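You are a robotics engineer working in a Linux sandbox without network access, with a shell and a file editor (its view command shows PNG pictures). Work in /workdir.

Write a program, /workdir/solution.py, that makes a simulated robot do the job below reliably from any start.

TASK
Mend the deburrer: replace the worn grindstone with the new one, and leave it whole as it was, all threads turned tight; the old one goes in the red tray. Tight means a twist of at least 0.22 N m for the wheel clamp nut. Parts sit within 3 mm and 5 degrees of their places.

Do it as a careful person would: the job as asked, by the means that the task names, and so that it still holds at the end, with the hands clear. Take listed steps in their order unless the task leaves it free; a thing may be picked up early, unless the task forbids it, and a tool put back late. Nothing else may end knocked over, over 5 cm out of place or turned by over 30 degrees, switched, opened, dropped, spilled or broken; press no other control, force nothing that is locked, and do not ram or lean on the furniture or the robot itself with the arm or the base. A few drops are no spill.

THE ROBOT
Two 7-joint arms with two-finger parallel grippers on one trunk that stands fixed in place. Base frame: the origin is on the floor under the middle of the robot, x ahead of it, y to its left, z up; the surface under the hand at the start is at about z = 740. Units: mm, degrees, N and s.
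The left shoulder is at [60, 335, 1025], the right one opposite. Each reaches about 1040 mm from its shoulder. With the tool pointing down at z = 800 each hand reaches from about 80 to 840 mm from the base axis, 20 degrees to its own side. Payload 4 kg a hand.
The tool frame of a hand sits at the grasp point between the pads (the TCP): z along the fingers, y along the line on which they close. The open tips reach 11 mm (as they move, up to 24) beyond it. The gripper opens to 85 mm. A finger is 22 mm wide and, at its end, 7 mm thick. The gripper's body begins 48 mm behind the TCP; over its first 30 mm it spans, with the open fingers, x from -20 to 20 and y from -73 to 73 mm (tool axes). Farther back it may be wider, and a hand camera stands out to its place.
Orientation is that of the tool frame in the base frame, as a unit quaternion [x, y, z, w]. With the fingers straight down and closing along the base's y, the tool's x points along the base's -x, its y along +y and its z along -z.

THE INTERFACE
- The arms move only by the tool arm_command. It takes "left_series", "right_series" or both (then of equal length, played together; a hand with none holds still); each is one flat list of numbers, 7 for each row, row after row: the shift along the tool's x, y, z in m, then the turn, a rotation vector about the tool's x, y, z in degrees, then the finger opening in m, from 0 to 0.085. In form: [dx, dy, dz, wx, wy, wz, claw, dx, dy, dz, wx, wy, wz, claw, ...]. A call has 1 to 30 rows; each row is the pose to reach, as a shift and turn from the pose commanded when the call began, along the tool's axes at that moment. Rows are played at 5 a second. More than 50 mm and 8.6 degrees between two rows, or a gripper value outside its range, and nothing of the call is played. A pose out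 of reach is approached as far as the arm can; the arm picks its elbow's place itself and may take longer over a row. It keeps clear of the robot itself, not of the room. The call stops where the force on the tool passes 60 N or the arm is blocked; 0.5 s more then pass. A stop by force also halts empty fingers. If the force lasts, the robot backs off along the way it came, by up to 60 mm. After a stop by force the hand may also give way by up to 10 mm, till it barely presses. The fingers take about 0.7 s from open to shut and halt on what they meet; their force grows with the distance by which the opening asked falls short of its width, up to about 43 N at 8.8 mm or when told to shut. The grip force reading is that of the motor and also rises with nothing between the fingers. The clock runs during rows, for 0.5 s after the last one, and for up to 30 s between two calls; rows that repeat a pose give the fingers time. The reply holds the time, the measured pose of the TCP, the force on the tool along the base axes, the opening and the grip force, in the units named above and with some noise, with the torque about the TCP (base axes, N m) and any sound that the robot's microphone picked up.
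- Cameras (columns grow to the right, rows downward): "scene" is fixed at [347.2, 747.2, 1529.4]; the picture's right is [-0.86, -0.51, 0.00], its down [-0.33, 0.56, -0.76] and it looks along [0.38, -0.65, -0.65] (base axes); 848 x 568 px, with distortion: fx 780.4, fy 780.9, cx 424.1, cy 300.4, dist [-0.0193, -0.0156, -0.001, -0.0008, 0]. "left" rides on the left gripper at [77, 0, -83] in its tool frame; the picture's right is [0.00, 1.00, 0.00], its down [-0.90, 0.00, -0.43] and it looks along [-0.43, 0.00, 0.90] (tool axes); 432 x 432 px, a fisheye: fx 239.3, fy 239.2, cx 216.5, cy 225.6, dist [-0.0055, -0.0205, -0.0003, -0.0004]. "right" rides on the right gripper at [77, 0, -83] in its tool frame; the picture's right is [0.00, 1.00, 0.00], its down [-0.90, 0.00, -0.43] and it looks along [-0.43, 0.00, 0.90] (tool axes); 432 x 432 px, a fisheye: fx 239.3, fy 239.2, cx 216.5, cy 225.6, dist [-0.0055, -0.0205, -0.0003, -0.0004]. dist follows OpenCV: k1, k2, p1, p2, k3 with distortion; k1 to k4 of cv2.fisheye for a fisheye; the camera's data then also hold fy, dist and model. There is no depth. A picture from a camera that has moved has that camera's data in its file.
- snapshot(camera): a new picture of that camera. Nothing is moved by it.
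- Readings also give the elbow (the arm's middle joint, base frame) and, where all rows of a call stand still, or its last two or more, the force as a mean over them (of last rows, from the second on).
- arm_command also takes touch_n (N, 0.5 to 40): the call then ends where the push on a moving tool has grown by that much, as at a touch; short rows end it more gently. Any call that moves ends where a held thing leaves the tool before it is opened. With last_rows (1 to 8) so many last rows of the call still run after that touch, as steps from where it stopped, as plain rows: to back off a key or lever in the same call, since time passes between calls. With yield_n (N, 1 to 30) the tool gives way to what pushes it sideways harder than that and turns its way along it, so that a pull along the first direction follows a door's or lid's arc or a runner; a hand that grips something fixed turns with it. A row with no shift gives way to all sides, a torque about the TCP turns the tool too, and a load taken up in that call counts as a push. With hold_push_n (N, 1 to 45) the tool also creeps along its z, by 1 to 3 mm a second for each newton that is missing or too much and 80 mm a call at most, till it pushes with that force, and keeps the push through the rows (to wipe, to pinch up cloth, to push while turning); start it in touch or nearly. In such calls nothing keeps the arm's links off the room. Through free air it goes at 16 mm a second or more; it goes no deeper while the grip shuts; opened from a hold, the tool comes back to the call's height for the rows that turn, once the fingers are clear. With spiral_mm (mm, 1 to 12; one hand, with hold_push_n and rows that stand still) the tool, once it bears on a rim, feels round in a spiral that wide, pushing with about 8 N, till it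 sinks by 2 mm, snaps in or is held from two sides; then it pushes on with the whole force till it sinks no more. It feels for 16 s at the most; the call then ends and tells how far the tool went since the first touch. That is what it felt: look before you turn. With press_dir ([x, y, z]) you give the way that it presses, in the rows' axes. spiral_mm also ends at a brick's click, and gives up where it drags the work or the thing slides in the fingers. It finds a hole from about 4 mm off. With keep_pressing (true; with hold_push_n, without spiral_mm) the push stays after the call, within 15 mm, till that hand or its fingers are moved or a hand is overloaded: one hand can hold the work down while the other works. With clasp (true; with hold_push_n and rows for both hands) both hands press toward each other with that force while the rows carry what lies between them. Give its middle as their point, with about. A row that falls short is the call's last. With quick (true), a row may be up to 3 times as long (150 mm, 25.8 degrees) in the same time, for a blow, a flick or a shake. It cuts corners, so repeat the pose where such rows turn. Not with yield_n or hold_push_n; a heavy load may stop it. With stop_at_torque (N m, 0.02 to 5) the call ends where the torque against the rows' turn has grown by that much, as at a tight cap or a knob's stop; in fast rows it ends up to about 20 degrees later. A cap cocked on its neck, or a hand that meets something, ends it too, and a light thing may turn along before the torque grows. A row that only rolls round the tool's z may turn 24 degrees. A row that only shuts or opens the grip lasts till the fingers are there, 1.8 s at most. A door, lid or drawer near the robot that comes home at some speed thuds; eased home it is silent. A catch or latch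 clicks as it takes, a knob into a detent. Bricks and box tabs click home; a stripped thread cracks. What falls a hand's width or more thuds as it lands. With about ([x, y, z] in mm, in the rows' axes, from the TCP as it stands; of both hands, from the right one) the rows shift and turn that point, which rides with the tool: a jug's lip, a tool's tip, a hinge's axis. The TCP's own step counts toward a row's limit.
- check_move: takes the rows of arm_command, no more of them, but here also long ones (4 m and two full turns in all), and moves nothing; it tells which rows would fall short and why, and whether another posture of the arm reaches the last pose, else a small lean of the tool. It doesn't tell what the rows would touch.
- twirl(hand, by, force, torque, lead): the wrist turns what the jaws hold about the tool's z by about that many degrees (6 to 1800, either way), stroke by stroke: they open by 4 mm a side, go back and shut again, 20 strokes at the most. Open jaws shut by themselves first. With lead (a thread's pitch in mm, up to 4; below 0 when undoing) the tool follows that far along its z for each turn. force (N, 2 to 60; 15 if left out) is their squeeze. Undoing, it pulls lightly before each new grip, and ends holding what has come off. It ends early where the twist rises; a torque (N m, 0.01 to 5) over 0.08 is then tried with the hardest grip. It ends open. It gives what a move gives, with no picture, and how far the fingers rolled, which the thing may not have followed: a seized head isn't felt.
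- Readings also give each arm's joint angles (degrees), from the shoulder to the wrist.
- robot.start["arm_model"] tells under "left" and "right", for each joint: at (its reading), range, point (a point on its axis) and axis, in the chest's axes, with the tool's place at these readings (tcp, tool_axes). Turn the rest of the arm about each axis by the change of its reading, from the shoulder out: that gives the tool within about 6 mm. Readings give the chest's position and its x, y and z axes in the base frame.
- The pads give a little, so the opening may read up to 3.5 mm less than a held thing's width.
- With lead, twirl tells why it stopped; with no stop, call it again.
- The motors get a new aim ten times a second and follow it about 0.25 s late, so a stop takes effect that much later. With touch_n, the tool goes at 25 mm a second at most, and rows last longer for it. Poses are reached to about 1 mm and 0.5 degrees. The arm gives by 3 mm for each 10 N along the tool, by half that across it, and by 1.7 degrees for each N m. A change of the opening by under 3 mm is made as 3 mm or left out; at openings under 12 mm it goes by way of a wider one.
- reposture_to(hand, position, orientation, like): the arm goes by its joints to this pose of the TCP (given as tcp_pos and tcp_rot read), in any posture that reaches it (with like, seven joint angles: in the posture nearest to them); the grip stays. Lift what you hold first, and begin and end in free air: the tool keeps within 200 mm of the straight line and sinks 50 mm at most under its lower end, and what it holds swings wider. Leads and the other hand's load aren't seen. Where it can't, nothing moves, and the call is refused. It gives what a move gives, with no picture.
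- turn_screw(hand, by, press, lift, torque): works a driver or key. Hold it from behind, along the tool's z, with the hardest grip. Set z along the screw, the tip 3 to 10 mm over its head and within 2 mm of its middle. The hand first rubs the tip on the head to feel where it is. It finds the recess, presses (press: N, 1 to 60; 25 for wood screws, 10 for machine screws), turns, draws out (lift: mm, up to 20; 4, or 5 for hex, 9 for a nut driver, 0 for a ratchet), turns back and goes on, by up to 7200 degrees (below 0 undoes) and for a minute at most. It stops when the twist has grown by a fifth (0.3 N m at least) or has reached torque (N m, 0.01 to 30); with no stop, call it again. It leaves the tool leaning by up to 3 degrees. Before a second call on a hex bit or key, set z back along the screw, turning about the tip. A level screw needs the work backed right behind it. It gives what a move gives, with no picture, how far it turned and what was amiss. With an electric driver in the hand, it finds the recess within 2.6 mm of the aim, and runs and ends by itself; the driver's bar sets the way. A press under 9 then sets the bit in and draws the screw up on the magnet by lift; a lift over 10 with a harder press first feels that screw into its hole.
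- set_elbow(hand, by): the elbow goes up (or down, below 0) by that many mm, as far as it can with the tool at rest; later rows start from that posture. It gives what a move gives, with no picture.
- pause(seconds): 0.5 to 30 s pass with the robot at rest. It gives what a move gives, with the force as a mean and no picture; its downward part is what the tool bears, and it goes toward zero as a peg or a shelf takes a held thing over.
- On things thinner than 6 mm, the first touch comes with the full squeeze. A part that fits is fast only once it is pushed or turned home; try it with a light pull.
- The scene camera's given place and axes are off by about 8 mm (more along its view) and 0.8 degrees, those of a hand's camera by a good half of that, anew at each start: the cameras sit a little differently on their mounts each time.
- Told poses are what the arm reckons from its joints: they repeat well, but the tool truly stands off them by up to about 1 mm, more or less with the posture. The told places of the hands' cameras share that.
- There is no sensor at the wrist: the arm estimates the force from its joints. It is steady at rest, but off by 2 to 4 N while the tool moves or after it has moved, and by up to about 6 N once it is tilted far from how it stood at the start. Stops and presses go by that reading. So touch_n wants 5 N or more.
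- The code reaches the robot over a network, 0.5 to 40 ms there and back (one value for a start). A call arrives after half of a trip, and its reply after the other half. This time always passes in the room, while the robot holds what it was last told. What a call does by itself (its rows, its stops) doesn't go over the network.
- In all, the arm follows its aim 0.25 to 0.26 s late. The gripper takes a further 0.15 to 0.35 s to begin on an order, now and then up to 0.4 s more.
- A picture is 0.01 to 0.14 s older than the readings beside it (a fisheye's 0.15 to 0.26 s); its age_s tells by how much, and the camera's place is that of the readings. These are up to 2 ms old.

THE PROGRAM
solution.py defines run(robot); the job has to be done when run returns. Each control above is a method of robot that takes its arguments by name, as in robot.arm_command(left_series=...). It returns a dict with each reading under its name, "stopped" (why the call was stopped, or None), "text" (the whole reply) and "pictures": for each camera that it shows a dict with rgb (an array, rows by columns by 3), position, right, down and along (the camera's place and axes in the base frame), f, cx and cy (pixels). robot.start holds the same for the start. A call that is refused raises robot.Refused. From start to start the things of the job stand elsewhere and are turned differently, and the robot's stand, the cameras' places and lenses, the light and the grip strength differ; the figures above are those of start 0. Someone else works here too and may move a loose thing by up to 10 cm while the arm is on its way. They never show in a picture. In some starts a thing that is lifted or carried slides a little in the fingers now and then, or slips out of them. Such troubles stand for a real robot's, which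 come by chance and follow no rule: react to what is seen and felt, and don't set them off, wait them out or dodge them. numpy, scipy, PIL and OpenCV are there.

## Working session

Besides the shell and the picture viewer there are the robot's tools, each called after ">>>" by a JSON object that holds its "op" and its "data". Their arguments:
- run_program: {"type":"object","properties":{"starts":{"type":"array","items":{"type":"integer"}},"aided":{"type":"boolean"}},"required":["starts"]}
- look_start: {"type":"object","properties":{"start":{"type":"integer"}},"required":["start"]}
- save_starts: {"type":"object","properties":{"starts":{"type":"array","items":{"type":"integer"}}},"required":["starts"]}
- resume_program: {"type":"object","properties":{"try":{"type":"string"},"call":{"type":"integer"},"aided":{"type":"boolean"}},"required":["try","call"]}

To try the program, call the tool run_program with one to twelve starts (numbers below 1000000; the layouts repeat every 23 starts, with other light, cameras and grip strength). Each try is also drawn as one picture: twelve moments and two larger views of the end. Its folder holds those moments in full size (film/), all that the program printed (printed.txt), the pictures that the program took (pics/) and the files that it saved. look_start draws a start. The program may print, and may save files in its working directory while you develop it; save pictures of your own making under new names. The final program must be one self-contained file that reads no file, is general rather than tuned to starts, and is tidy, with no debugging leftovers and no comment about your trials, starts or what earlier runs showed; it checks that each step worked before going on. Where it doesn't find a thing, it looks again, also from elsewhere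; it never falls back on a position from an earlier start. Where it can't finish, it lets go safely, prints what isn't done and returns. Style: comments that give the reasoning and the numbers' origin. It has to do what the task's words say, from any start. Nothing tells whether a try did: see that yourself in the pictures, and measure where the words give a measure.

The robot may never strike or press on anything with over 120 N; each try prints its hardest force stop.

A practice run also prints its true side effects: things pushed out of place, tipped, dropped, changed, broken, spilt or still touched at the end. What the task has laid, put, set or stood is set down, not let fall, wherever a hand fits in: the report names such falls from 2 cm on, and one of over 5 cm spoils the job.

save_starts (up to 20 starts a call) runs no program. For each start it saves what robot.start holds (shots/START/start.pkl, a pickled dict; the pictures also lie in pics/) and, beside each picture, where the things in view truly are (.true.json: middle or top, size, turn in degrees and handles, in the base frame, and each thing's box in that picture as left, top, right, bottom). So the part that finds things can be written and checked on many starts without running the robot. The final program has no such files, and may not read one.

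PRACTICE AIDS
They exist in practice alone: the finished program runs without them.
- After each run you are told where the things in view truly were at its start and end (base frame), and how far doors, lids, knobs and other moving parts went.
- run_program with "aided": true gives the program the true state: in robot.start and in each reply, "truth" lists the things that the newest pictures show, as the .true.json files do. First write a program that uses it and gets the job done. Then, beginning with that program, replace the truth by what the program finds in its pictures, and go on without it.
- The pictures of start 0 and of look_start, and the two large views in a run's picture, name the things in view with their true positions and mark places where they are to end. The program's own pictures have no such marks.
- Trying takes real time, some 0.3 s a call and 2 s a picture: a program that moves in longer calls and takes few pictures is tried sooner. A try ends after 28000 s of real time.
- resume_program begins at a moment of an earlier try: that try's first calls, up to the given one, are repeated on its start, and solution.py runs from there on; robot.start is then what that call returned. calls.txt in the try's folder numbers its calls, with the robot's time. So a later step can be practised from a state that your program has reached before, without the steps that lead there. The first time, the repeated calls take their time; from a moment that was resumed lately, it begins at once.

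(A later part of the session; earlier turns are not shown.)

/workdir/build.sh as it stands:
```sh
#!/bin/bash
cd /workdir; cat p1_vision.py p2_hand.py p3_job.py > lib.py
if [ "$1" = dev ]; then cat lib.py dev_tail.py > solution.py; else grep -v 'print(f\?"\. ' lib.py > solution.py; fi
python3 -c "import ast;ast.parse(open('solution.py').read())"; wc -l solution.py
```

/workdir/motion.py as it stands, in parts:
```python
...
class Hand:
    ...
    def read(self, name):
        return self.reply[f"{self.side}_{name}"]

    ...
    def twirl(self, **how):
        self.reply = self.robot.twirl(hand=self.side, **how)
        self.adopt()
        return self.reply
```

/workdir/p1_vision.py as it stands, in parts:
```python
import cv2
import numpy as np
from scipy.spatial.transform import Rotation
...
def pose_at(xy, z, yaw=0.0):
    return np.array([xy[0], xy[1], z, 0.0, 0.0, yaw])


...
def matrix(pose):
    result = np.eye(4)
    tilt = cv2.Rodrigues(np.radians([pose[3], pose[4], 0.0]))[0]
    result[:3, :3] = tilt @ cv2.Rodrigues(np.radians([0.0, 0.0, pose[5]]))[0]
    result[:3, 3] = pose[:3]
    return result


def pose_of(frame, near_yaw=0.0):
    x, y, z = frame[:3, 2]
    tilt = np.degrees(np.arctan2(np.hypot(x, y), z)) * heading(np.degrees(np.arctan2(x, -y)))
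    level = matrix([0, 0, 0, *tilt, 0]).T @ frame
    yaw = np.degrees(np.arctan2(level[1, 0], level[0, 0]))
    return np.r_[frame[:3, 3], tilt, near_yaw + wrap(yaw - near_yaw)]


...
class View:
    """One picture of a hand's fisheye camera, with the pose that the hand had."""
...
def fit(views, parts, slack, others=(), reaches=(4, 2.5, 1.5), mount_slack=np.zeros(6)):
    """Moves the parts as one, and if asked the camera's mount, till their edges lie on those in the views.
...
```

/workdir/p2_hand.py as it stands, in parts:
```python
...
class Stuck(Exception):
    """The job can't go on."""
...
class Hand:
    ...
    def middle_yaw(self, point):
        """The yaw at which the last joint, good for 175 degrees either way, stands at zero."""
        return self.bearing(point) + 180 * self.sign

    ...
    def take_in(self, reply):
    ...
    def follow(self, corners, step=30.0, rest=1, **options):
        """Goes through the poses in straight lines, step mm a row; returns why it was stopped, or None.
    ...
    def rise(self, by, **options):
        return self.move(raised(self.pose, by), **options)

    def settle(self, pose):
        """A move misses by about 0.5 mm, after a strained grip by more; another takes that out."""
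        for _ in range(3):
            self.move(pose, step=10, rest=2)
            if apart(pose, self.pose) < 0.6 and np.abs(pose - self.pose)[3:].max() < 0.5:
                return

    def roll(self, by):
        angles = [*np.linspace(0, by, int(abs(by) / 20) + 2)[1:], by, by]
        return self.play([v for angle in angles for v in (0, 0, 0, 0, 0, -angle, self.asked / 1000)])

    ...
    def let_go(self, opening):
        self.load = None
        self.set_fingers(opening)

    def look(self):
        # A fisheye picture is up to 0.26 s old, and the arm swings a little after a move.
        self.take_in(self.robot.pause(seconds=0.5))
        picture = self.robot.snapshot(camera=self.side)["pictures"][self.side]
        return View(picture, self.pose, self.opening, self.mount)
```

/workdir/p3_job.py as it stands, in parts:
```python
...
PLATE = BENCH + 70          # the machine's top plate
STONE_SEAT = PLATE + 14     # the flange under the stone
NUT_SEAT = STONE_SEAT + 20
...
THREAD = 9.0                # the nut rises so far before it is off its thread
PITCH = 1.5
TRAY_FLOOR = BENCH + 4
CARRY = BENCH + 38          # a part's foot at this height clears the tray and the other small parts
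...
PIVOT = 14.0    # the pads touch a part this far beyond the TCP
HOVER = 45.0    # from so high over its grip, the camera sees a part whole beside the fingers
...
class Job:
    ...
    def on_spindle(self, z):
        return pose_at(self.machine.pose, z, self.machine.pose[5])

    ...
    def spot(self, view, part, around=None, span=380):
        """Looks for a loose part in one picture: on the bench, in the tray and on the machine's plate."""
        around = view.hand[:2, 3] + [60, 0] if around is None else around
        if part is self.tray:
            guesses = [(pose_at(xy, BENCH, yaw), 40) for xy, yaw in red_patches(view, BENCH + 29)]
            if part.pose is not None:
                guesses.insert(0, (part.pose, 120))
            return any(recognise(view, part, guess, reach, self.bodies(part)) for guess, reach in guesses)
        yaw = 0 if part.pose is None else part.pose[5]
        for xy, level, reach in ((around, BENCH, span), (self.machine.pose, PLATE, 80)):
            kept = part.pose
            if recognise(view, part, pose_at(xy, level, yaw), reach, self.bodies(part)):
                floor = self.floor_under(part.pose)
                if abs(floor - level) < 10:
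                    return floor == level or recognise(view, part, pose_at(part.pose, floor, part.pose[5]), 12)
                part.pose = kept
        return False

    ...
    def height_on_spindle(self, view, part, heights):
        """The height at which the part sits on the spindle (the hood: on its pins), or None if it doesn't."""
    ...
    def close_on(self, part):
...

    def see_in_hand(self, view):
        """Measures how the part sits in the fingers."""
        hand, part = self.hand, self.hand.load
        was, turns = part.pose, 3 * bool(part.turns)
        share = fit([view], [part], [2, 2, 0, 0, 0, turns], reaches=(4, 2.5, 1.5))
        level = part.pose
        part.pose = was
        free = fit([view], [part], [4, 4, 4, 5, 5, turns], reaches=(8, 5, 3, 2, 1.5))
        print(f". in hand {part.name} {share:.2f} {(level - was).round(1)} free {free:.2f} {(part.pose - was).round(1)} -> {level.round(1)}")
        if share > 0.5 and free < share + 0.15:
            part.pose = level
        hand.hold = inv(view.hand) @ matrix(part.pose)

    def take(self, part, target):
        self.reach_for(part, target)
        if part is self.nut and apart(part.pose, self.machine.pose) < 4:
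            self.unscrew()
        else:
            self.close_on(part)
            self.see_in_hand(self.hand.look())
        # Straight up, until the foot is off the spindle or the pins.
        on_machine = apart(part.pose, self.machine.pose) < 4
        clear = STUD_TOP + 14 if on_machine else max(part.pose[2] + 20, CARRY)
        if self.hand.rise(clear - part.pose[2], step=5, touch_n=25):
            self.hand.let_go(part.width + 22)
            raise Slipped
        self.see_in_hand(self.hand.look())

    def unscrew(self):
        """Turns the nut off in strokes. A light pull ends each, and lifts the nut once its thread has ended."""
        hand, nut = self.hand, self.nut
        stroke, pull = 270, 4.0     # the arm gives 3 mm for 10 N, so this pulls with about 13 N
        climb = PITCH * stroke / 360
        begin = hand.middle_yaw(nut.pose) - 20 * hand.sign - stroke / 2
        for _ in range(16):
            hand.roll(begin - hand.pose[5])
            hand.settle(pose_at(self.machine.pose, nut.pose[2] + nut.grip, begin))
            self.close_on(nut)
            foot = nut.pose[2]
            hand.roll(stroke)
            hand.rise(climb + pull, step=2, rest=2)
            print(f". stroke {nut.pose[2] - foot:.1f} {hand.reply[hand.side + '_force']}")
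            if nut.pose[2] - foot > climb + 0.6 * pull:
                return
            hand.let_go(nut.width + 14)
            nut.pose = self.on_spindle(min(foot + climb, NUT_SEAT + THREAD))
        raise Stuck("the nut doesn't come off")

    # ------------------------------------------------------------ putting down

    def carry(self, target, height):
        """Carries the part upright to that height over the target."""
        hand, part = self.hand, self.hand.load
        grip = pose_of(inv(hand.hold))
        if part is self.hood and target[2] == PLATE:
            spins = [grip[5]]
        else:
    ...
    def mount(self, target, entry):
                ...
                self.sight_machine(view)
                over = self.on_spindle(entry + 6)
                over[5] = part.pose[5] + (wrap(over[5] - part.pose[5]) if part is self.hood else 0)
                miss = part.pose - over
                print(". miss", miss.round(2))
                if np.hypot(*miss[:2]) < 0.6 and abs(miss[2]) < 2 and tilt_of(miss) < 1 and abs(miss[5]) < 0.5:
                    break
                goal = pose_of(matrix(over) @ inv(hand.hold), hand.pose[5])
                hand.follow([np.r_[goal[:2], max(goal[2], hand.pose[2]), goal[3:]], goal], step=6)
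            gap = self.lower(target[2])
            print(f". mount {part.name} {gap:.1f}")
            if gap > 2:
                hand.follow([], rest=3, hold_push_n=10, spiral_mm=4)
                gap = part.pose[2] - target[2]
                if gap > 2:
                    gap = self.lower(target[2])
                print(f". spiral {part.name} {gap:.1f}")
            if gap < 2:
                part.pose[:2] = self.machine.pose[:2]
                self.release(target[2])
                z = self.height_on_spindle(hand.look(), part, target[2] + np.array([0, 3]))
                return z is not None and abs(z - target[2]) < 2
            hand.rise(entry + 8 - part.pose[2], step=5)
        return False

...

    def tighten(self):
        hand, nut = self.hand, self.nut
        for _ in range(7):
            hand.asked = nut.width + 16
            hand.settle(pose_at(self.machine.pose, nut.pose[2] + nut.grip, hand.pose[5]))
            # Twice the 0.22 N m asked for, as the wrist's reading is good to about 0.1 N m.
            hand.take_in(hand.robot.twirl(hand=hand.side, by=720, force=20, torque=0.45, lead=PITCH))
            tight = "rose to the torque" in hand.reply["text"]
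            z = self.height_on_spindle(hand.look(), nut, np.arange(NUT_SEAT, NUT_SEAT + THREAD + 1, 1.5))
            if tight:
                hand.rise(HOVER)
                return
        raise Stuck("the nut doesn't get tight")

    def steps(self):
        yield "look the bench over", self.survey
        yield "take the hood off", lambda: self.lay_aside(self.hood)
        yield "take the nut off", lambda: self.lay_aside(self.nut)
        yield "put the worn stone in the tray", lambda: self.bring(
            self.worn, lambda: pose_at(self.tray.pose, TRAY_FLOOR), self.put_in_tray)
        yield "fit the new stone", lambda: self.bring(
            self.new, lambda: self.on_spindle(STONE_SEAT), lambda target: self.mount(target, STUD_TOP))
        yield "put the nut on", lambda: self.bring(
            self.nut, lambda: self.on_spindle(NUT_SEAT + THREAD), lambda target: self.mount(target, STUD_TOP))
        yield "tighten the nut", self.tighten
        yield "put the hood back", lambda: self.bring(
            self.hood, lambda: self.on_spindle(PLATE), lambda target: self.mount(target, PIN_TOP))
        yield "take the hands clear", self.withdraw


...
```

```bash
cd /workdir; python3 - <<'E'
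def sub(f, a, b):
    s=open(f).read(); assert s.count(a)==1, (f, a, s.count(a)); open(f,'w').write(s.replace(a,b))
def between(f,a,b,new):
    s=open(f).read(); i=s.index(a); j=s.index(b,i); open(f,'w').write(s[:i]+new+s[j:])
f='p3_job.py'
between(f,'    def see_in_hand(self','    def take(self','''    def see_in_hand(self, view):
        """Measures how the part sits in the fingers: it may have slid down, tipped or rolled between the pads."""
        hand, part = self.hand, self.hand.load
        held = View(view.lens, np.zeros(6), view.opening, view.mount)      # in the hand's frame
        spins = (0, -5, 5, -10, 10) if part.turns else (0,)
        part.pose = pose_of(hand.hold)
        # One picture tells depth poorly, so a slide has to match clearly better than no change.
        best_share = fit([held], [part], [1, 1, 0, 0, 0, 2 * bool(part.turns)]) + 0.16
        best = part.pose
        print(f". in hand {part.name} {best_share - 0.16:.2f} {(best - pose_of(hand.hold)).round(1)}")
        for drop, tip, spin in product((0, 4, 8), (0, -8, 8), spins):
            slide = matrix([0, 0, -PIVOT - drop, 0, tip, 0]) @ matrix(pose_at((0, 0), PIVOT))
            part.pose = pose_of(slide @ hand.hold @ matrix(pose_at((0, 0), 0, spin)))
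            share = fit([held], [part], [6, 1, 3, 0.5, 5, 3 * bool(part.turns)], reaches=(8, 5, 3, 2, 1.5))
            if share > best_share:
                best_share, best = share + 0.01, part.pose
                print(f". slid {part.name} {share:.2f} {(best - pose_of(hand.hold)).round(1)}")
        hand.hold = matrix(best)
        part.pose = pose_of(view.hand @ hand.hold)

''')
between(f,'    def unscrew(self','    # ------------------------------------------------------------ putting down','''    def turn_nut(self, way):
        """Takes a new grip on the nut and turns it by one stroke: up for way 1, down for -1."""
        hand, nut = self.hand, self.nut
        begin = hand.middle_yaw(nut.pose) - 20 * hand.sign - way * STROKE / 2
        hand.roll(begin - hand.pose[5])
        hand.settle(pose_at(self.machine.pose, nut.pose[2] + nut.grip, begin))
        self.close_on(nut)
        hand.rise(way * CLIMB)
        hand.roll(way * STROKE)

    def unscrew(self):
        """A light pull ends each stroke, and lifts the nut once its thread has ended."""
        hand, nut = self.hand, self.nut
        pull = 4.0      # the arm gives 3 mm for 10 N, so this pulls with about 13 N
        for _ in range(16):
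            foot = nut.pose[2]
            self.turn_nut(1)
            hand.rise(pull, step=2, rest=2)
            print(f". stroke {nut.pose[2] - foot:.1f} {hand.reply[hand.side + '_force']}")
            if nut.pose[2] - foot > CLIMB + 0.6 * pull:
                return
            hand.let_go(nut.width + 14)
            nut.pose = self.on_spindle(min(foot + CLIMB, NUT_SEAT + THREAD))
        raise Stuck("the nut doesn't come off")

''')
between(f,'    def tighten(self','    def steps(self','''    def tighten(self):
        """Runs the nut down till the fingers slip on it, which even a weak grip does only at about 0.4 N m."""
        hand, nut = self.hand, self.nut
        hand.asked = nut.width + 14
        for _ in range(16):
            seated = nut.pose[2] < NUT_SEAT + 0.6
            self.turn_nut(-1)
            hand.let_go(nut.width + 14)
            foot = self.height_on_spindle(hand.look(), nut, np.arange(NUT_SEAT, NUT_SEAT + THREAD + 1, 1.5))
            if foot is None:
                nut.pose = self.on_spindle(max(nut.pose[2], NUT_SEAT))
            elif seated and foot < NUT_SEAT + 1.2 and self.holds_twist():
                hand.rise(HOVER)
                return
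        raise Stuck("the nut doesn't get tight")

    def holds_twist(self):
        """Whether the nut stands 0.3 N m: the 0.22 asked for, and some for the wrist's rough reading."""
        hand = self.hand
        hand.roll(hand.middle_yaw(self.nut.pose) - hand.pose[5])
        for _ in range(3):
            hand.settle(pose_at(self.machine.pose, NUT_SEAT + self.nut.grip, hand.pose[5]))
            hand.take_in(hand.robot.twirl(hand=hand.side, by=45, force=25, torque=0.3))
            if "rose to the torque" in hand.reply["text"]:
                return True
        return False

''')
sub(f,'PITCH = 1.5\n','STROKE = 270                # degrees that the wrist turns the nut with one grip\nCLIMB = 1.5 * STROKE / 360  # at a pitch of 1.5 mm\n')
sub(f,'''        yaw = 0 if part.pose is None else part.pose[5]
        for xy''','''        yaw = 0 if part.pose is None else part.pose[5]
        seat = {self.hood: PLATE, self.nut: NUT_SEAT + THREAD}.get(part, STONE_SEAT)
        if part.pose is not None and self.height_on_spindle(view, part, [seat]):
            return True
        for xy''')
sub(f,'''                hand.follow([np.r_[goal[:2], max(goal[2], hand.pose[2]), goal[3:]], goal], step=6)
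''','''                hand.follow([np.r_[goal[:2], max(goal[2], hand.pose[2]), goal[3:]], goal], step=6, touch_n=10)
''')
sub(f,'''            if gap < 2:
                part.pose[:2]''','''            if gap < 3.5:
                part.pose[:2]''')
sub('p1_vision.py','import cv2\n','from itertools import product\n\nimport cv2\n')
E
./build.sh dev
cat > sm.py <<'E'
import sys,glob,re
for d in sorted(glob.glob(f'runs/{sys.argv[1]}*')):
    print(d[5:],';'.join(re.sub(r'\s+',' ',l[5:].strip()) for l in open(d+'/log.txt') if re.match(r'>> \. ('+sys.argv[2]+')',l))[:int(sys.argv[3]) if len(sys.argv)>3 else 400])
E
```

```text
1129 solution.py
```

>>> {"op": "run_program", "data": {"starts": [34,38,39,40,41,42,46,47,48,49,50,51], "aided": true}}

```text
start 34: the program ran to its end; ended at 584 s after 322 calls; force stops 0; side effects: none; picture: runs/018_start34/film.png
truly, at the start (base frame, mm): grindstone middle [599.0, 287.0, 750.0], turned 16.0 degrees; wheel hood middle [655.0, 60.0, 853.0], turned -90.0 degrees; wheel clamp nut middle [655.0, 60.0, 854.0], turned -90.0 degrees; worn grindstone middle [655.0, 60.0, 834.0], turned -90.0 degrees; red tray top [650.0, -180.0, 744.0], turned -90.0 degrees; red tray middle [650.0, -180.0, 755.0], turned -90.0 degrees
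truly, at the end (base frame, mm): grindstone middle [655.0, 60.0, 834.0], turned 46.0 degrees; wheel hood middle [656.0, 60.0, 853.0], turned -90.0 degrees; wheel clamp nut middle [655.0, 60.0, 854.0], turned 18.0 degrees; worn grindstone middle [646.0, -180.0, 754.0], turned -75.0 degrees; red tray top [650.0, -180.0, 744.0], turned -90.0 degrees; red tray middle [650.0, -180.0, 755.0], turned -90.0 degrees
322 The deburrer has its new stone and is whole again; the worn stone lies in the tray.

start 38: the program ran to its end; ended at 157 s after 151 calls; force stops 0; side effects: none; picture: runs/018_start38/film.png
truly, at the start (base frame, mm): grindstone middle [678.0, 237.0, 750.0], turned 82.0 degrees; wheel hood middle [655.0, 60.0, 853.0], turned -90.0 degrees; worn grindstone middle [655.0, 60.0, 834.0], turned -90.0 degrees; red tray top [650.0, -180.0, 744.0], turned -90.0 degrees; red tray middle [650.0, -180.0, 755.0], turned -90.0 degrees
truly, at the end (base frame, mm): grindstone middle [678.0, 237.0, 750.0], turned 82.0 degrees; wheel hood middle [655.0, 60.0, 853.0], turned -90.0 degrees; worn grindstone middle [655.0, 60.0, 834.0], turned -90.0 degrees; red tray top [650.0, -180.0, 744.0], turned -90.0 degrees; red tray middle [650.0, -180.0, 755.0], turned -90.0 degrees; deburrer leaflet middle [896.0, 397.0, 873.0], turned -101.0 degrees
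57 The hood slipped; looking for it.
70 The hood slipped; looking for it.
83 The hood slipped; looking for it.
96 The hood slipped; looking for it.
109 The hood slipped; looking for it.
122 The hood slipped; looking for it.
135 The hood slipped; looking for it.
148 The hood slipped; looking for it.
151 Stopped: the hood doesn't get to its place. Not done: take the hood off, take the nut off, put the worn stone in the tray, fit the new stone, put the nut on, tighten the nut, put the hood back, take the hands clear.

start 39: the program ran to its end; ended at 599 s after 331 calls; force stops 0; side effects: none; picture: runs/018_start39/film.png
truly, at the start (base frame, mm): grindstone middle [674.0, 83.0, 750.0], turned 21.0 degrees; wheel hood middle [555.0, -40.0, 853.0], turned -90.0 degrees; wheel clamp nut middle [555.0, -40.0, 854.0], turned -90.0 degrees; worn grindstone middle [555.0, -40.0, 834.0], turned -90.0 degrees; red tray top [550.0, -280.0, 744.0], turned -90.0 degrees; red tray middle [550.0, -280.0, 755.0], turned -90.0 degrees
truly, at the end (base frame, mm): grindstone middle [555.0, -40.0, 834.0], turned 66.0 degrees; wheel hood middle [556.0, -40.0, 853.0], turned -90.0 degrees; wheel clamp nut middle [555.0, -40.0, 854.0], turned 162.0 degrees; worn grindstone middle [549.0, -280.0, 754.0], turned -75.0 degrees; red tray top [550.0, -280.0, 744.0], turned -90.0 degrees; red tray middle [550.0, -280.0, 755.0], turned -90.0 degrees
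331 The deburrer has its new stone and is whole again; the worn stone lies in the tray.

start 40: the program ran to its end; ended at 623 s after 354 calls; force stops 0; side effects: none; picture: runs/018_start40/film.png
truly, at the start (base frame, mm): grindstone middle [669.0, 114.0, 750.0], turned -2.0 degrees; wheel hood middle [605.0, -40.0, 853.0], turned -90.0 degrees; wheel clamp nut middle [605.0, -40.0, 854.0], turned -90.0 degrees; worn grindstone middle [605.0, -40.0, 834.0], turned -90.0 degrees; red tray top [600.0, -280.0, 744.0], turned -90.0 degrees; red tray middle [600.0, -280.0, 755.0], turned -90.0 degrees
truly, at the end (base frame, mm): grindstone middle [605.0, -40.0, 834.0], turned -2.0 degrees; wheel hood middle [606.0, -41.0, 853.0], turned -90.0 degrees; worn grindstone middle [599.0, -280.0, 754.0], turned -75.0 degrees; red tray top [600.0, -280.0, 744.0], turned -90.0 degrees; red tray middle [600.0, -280.0, 755.0], turned -90.0 degrees
61 The hood slipped; looking for it.
354 The deburrer has its new stone and is whole again; the worn stone lies in the tray.

start 41: the program ran to its end; ended at 599 s after 331 calls; force stops 0; side effects: none; picture: runs/018_start41/film.png
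truly, at the start (base frame, mm): grindstone middle [486.0, 218.0, 750.0], turned -90.0 degrees; wheel hood middle [555.0, 10.0, 853.0], turned -90.0 degrees; wheel clamp nut middle [555.0, 10.0, 854.0], turned -90.0 degrees; worn grindstone middle [555.0, 10.0, 834.0], turned -90.0 degrees; red tray top [550.0, -230.0, 744.0], turned -90.0 degrees; red tray middle [550.0, -230.0, 755.0], turned -90.0 degrees
truly, at the end (base frame, mm): grindstone middle [555.0, 10.0, 834.0], turned -164.0 degrees; wheel hood middle [556.0, 10.0, 853.0], turned -90.0 degrees; wheel clamp nut middle [555.0, 10.0, 854.0], turned 163.0 degrees; worn grindstone middle [549.0, -230.0, 754.0], turned -60.0 degrees; red tray top [550.0, -230.0, 744.0], turned -90.0 degrees; red tray middle [550.0, -230.0, 755.0], turned -90.0 degrees
331 The deburrer has its new stone and is whole again; the worn stone lies in the tray.

start 42: the program ran to its end; ended at 614 s after 331 calls; force stops 0; side effects: none; picture: runs/018_start42/film.png
truly, at the start (base frame, mm): grindstone middle [700.0, 130.0, 750.0], turned 163.0 degrees; wheel hood middle [605.0, -40.0, 853.0], turned -90.0 degrees; wheel clamp nut middle [605.0, -40.0, 854.0], turned -90.0 degrees; worn grindstone middle [605.0, -40.0, 834.0], turned -90.0 degrees; red tray top [600.0, -280.0, 744.0], turned -90.0 degrees; red tray middle [600.0, -280.0, 755.0], turned -90.0 degrees
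truly, at the end (base frame, mm): grindstone middle [604.0, -40.0, 834.0], turned -166.0 degrees; wheel hood middle [605.0, -40.0, 853.0], turned -90.0 degrees; worn grindstone middle [599.0, -283.0, 754.0], turned -75.0 degrees; red tray top [600.0, -280.0, 744.0], turned -90.0 degrees; red tray middle [600.0, -280.0, 755.0], turned -90.0 degrees
331 The deburrer has its new stone and is whole again; the worn stone lies in the tray.

start 46: the program ran to its end; ended at 608 s after 341 calls; force stops 0; side effects: none; picture: runs/018_start46/film.png
truly, at the start (base frame, mm): grindstone middle [669.0, 295.0, 750.0], turned 14.0 degrees; wheel hood middle [655.0, 10.0, 853.0], turned -90.0 degrees; wheel clamp nut middle [655.0, 10.0, 854.0], turned -90.0 degrees; worn grindstone middle [655.0, 10.0, 834.0], turned -90.0 degrees; red tray top [650.0, -230.0, 744.0], turned -90.0 degrees; red tray middle [650.0, -230.0, 755.0], turned -90.0 degrees
truly, at the end (base frame, mm): grindstone middle [655.0, 10.0, 834.0], turned 35.0 degrees; wheel hood middle [655.0, 10.0, 853.0], turned -90.0 degrees; wheel clamp nut middle [655.0, 10.0, 854.0], turned -17.0 degrees; worn grindstone middle [650.0, -230.0, 754.0], turned -60.0 degrees; red tray top [650.0, -230.0, 744.0], turned -90.0 degrees; red tray middle [650.0, -230.0, 755.0], turned -90.0 degrees
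341 The deburrer has its new stone and is whole again; the worn stone lies in the tray.

start 47: the program ran to its end; ended at 157 s after 152 calls; force stops 0; side effects: none; picture: runs/018_start47/film.png
truly, at the start (base frame, mm): grindstone middle [652.0, 229.0, 750.0], turned -43.0 degrees; wheel hood middle [655.0, 10.0, 853.0], turned -90.0 degrees; wheel clamp nut middle [655.0, 10.0, 854.0], turned -90.0 degrees; worn grindstone middle [655.0, 10.0, 834.0], turned -90.0 degrees; red tray top [650.0, -230.0, 744.0], turned -90.0 degrees; red tray middle [650.0, -230.0, 755.0], turned -90.0 degrees
truly, at the end (base frame, mm): grindstone middle [652.0, 229.0, 750.0], turned -43.0 degrees; wheel hood middle [655.0, 10.0, 853.0], turned -90.0 degrees; wheel clamp nut middle [655.0, 10.0, 854.0], turned -90.0 degrees; worn grindstone middle [655.0, 10.0, 834.0], turned -90.0 degrees; red tray top [650.0, -230.0, 744.0], turned -90.0 degrees; red tray middle [650.0, -230.0, 755.0], turned -90.0 degrees; deburrer leaflet middle [1000.0, 231.0, 873.0], turned -93.0 degrees
58 The hood slipped; looking for it.
71 The hood slipped; looking for it.
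84 The hood slipped; looking for it.
97 The hood slipped; looking for it.
110 The hood slipped; looking for it.
123 The hood slipped; looking for it.
136 The hood slipped; looking for it.
149 The hood slipped; looking for it.
152 Stopped: the hood doesn't get to its place. Not done: take the hood off, take the nut off, put the worn stone in the tray, fit the new stone, put the nut on, tighten the nut, put the hood back, take the hands clear.

start 48: the program ran to its end; ended at 609 s after 346 calls; force stops 0; side effects: none; picture: runs/018_start48/film.png
truly, at the start (base frame, mm): grindstone middle [488.0, -77.0, 750.0], turned 170.0 degrees; wheel hood middle [655.0, -90.0, 853.0], turned -90.0 degrees; wheel clamp nut middle [655.0, -90.0, 854.0], turned -90.0 degrees; worn grindstone middle [655.0, -90.0, 834.0], turned -90.0 degrees; red tray top [650.0, -330.0, 744.0], turned -90.0 degrees; red tray middle [650.0, -330.0, 755.0], turned -90.0 degrees
truly, at the end (base frame, mm): grindstone middle [655.0, -90.0, 834.0], turned 120.0 degrees; wheel hood middle [656.0, -90.0, 853.0], turned -90.0 degrees; wheel clamp nut middle [655.0, -90.0, 854.0], turned -100.0 degrees; worn grindstone middle [649.0, -330.0, 754.0], turned -75.0 degrees; red tray top [650.0, -330.0, 744.0], turned -90.0 degrees; red tray middle [650.0, -330.0, 755.0], turned -90.0 degrees
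156 The worn stone slipped; looking for it.
346 The deburrer has its new stone and is whole again; the worn stone lies in the tray.

start 49: the program ran to its end; ended at 604 s after 338 calls; force stops 0; side effects: none; picture: runs/018_start49/film.png
truly, at the start (base frame, mm): grindstone middle [561.0, 334.0, 750.0], turned -130.0 degrees; wheel hood middle [655.0, 60.0, 853.0], turned -90.0 degrees; wheel clamp nut middle [655.0, 60.0, 854.0], turned -90.0 degrees; worn grindstone middle [655.0, 60.0, 834.0], turned -90.0 degrees; red tray top [650.0, -180.0, 744.0], turned -90.0 degrees; red tray middle [650.0, -180.0, 755.0], turned -90.0 degrees
truly, at the end (base frame, mm): grindstone middle [656.0, 60.0, 834.0], turned -114.0 degrees; wheel hood middle [656.0, 60.0, 853.0], turned -90.0 degrees; wheel clamp nut middle [655.0, 60.0, 854.0], turned -15.0 degrees; worn grindstone middle [645.0, -180.0, 754.0], turned -76.0 degrees; red tray top [650.0, -180.0, 744.0], turned -90.0 degrees; red tray middle [650.0, -180.0, 755.0], turned -90.0 degrees
338 The deburrer has its new stone and is whole again; the worn stone lies in the tray.

start 50: the program ran to its end; ended at 594 s after 337 calls; force stops 0; side effects: none; picture: runs/018_start50/film.png
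truly, at the start (base frame, mm): grindstone middle [683.0, 181.0, 750.0], turned 110.0 degrees; wheel hood middle [655.0, 10.0, 853.0], turned -90.0 degrees; wheel clamp nut middle [655.0, 10.0, 854.0], turned -90.0 degrees; worn grindstone middle [655.0, 10.0, 834.0], turned -90.0 degrees; red tray top [650.0, -230.0, 744.0], turned -90.0 degrees; red tray middle [650.0, -230.0, 755.0], turned -90.0 degrees
truly, at the end (base frame, mm): grindstone middle [655.0, 9.0, 834.0], turned 125.0 degrees; wheel hood middle [656.0, 9.0, 853.0], turned -90.0 degrees; wheel clamp nut middle [655.0, 10.0, 854.0], turned 139.0 degrees; worn grindstone middle [652.0, -229.0, 754.0], turned -75.0 degrees; red tray top [650.0, -230.0, 744.0], turned -90.0 degrees; red tray middle [650.0, -230.0, 755.0], turned -90.0 degrees
337 The deburrer has its new stone and is whole again; the worn stone lies in the tray.

start 51: the program ran to its end; ended at 646 s after 370 calls; force stops 0; side effects: none; picture: runs/018_start51/film.png
truly, at the start (base frame, mm): grindstone middle [591.0, 231.0, 750.0], turned 175.0 degrees; wheel hood middle [655.0, -40.0, 853.0], turned -90.0 degrees; wheel clamp nut middle [655.0, -40.0, 854.0], turned -90.0 degrees; worn grindstone middle [655.0, -40.0, 834.0], turned -90.0 degrees; red tray top [650.0, -280.0, 744.0], turned -90.0 degrees; red tray middle [650.0, -280.0, 755.0], turned -90.0 degrees
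truly, at the end (base frame, mm): grindstone middle [655.0, -40.0, 834.0], turned -151.0 degrees; wheel hood middle [655.0, -40.0, 853.0], turned -90.0 degrees; wheel clamp nut middle [655.0, -40.0, 854.0], turned 157.0 degrees; worn grindstone middle [650.0, -282.0, 754.0], turned -75.0 degrees; red tray top [650.0, -280.0, 744.0], turned -90.0 degrees; red tray middle [650.0, -280.0, 755.0], turned -90.0 degrees
189 The new stone slipped; looking for it.
370 The deburrer has its new stone and is whole again; the worn stone lies in the tray.
```

```bash
cd /workdir && ls && wc -l p*.py && python3 ev.py 018
```

```text
aided.py
build.sh
cal0.pkl
cal1.pkl
data.py
dev_tail.py
dims.py
ev.py
geo.py
inhand_013.pkl
lg.sh
lib.py
lib0.py
lib_v1.py
mont.py
motion.py
ov.py
p1_vision.py
p2_hand.py
p3_job.py
pics
replay.py
runs
shots
sm.py
solution.py
start0
t1.py
t2.py
t3.py
t4.py
t5.py
t6.py
vt.py
  363 p1_vision.py
  123 p2_hand.py
  607 p3_job.py
 1093 total
018_start34
   322
018_start38
   151
   The hood slipped; looking for it.
   The hood slipped; looking for it.
   The hood slipped; looking for it.
   The hood slipped; looking for it.
   The hood slipped; looking for it.
   The hood slipped; looking for it.
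   The hood slipped; looking for it.
   The hood slipped; looking for it.
   Stopped: the hood doesn't get to its place. Not done: take the hood off, take the nut off, put the worn stone in the tray, fit 
018_start39
   331
018_start40
   354
   61 STOP stopped in row 18 (left hand): the held thing left the tool; the commanded pose is now the measured one
   327 MOVED wheel hood [439.0, 80.0, 783.0](seen 326)->[415.0, 6.0, 783.0] tilt 0 yaw -90.0->-92.0
   The hood slipped; looking for it.
018_start41
   331
018_start42
   331
018_start46
   341
   173 MOVED grindstone [669.0, 295.0, 750.0](seen 172)->[706.0, 344.0, 750.0] tilt 0 yaw 14.0->20.0
018_start47
   152
   The hood slipped; looking for it.
   The hood slipped; looking for it.
   The hood slipped; looking for it.
   The hood slipped; looking for it.
   The hood slipped; looking for it.
   The hood slipped; looking for it.
   The hood slipped; looking for it.
   The hood slipped; looking for it.
   Stopped: the hood doesn't get to its place. Not done: take the hood off, take the nut off, put the worn stone in the tray, fit 
018_start48
   346
   156 STOP stopped in row 7 (right hand): the held thing left the tool; the commanded pose is now the measured one
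   The worn stone slipped; looking for it.
018_start49
   338
   149 MOVED wheel hood [471.0, 147.0, 783.0](seen 148)->[528.0, 98.0, 783.0] tilt 0 yaw -90.0->-89.0
018_start50
   337
018_start51
   370
   189 STOP stopped in row 6 (left hand): the held thing left the tool; the commanded pose is now the measured one
   353 TILT wheel hood [653.0, -39.0, 915.0] 0->3
   356 TILT wheel hood [655.0, -40.0, 887.0] 3->0
   The new stone slipped; looking for it.
```

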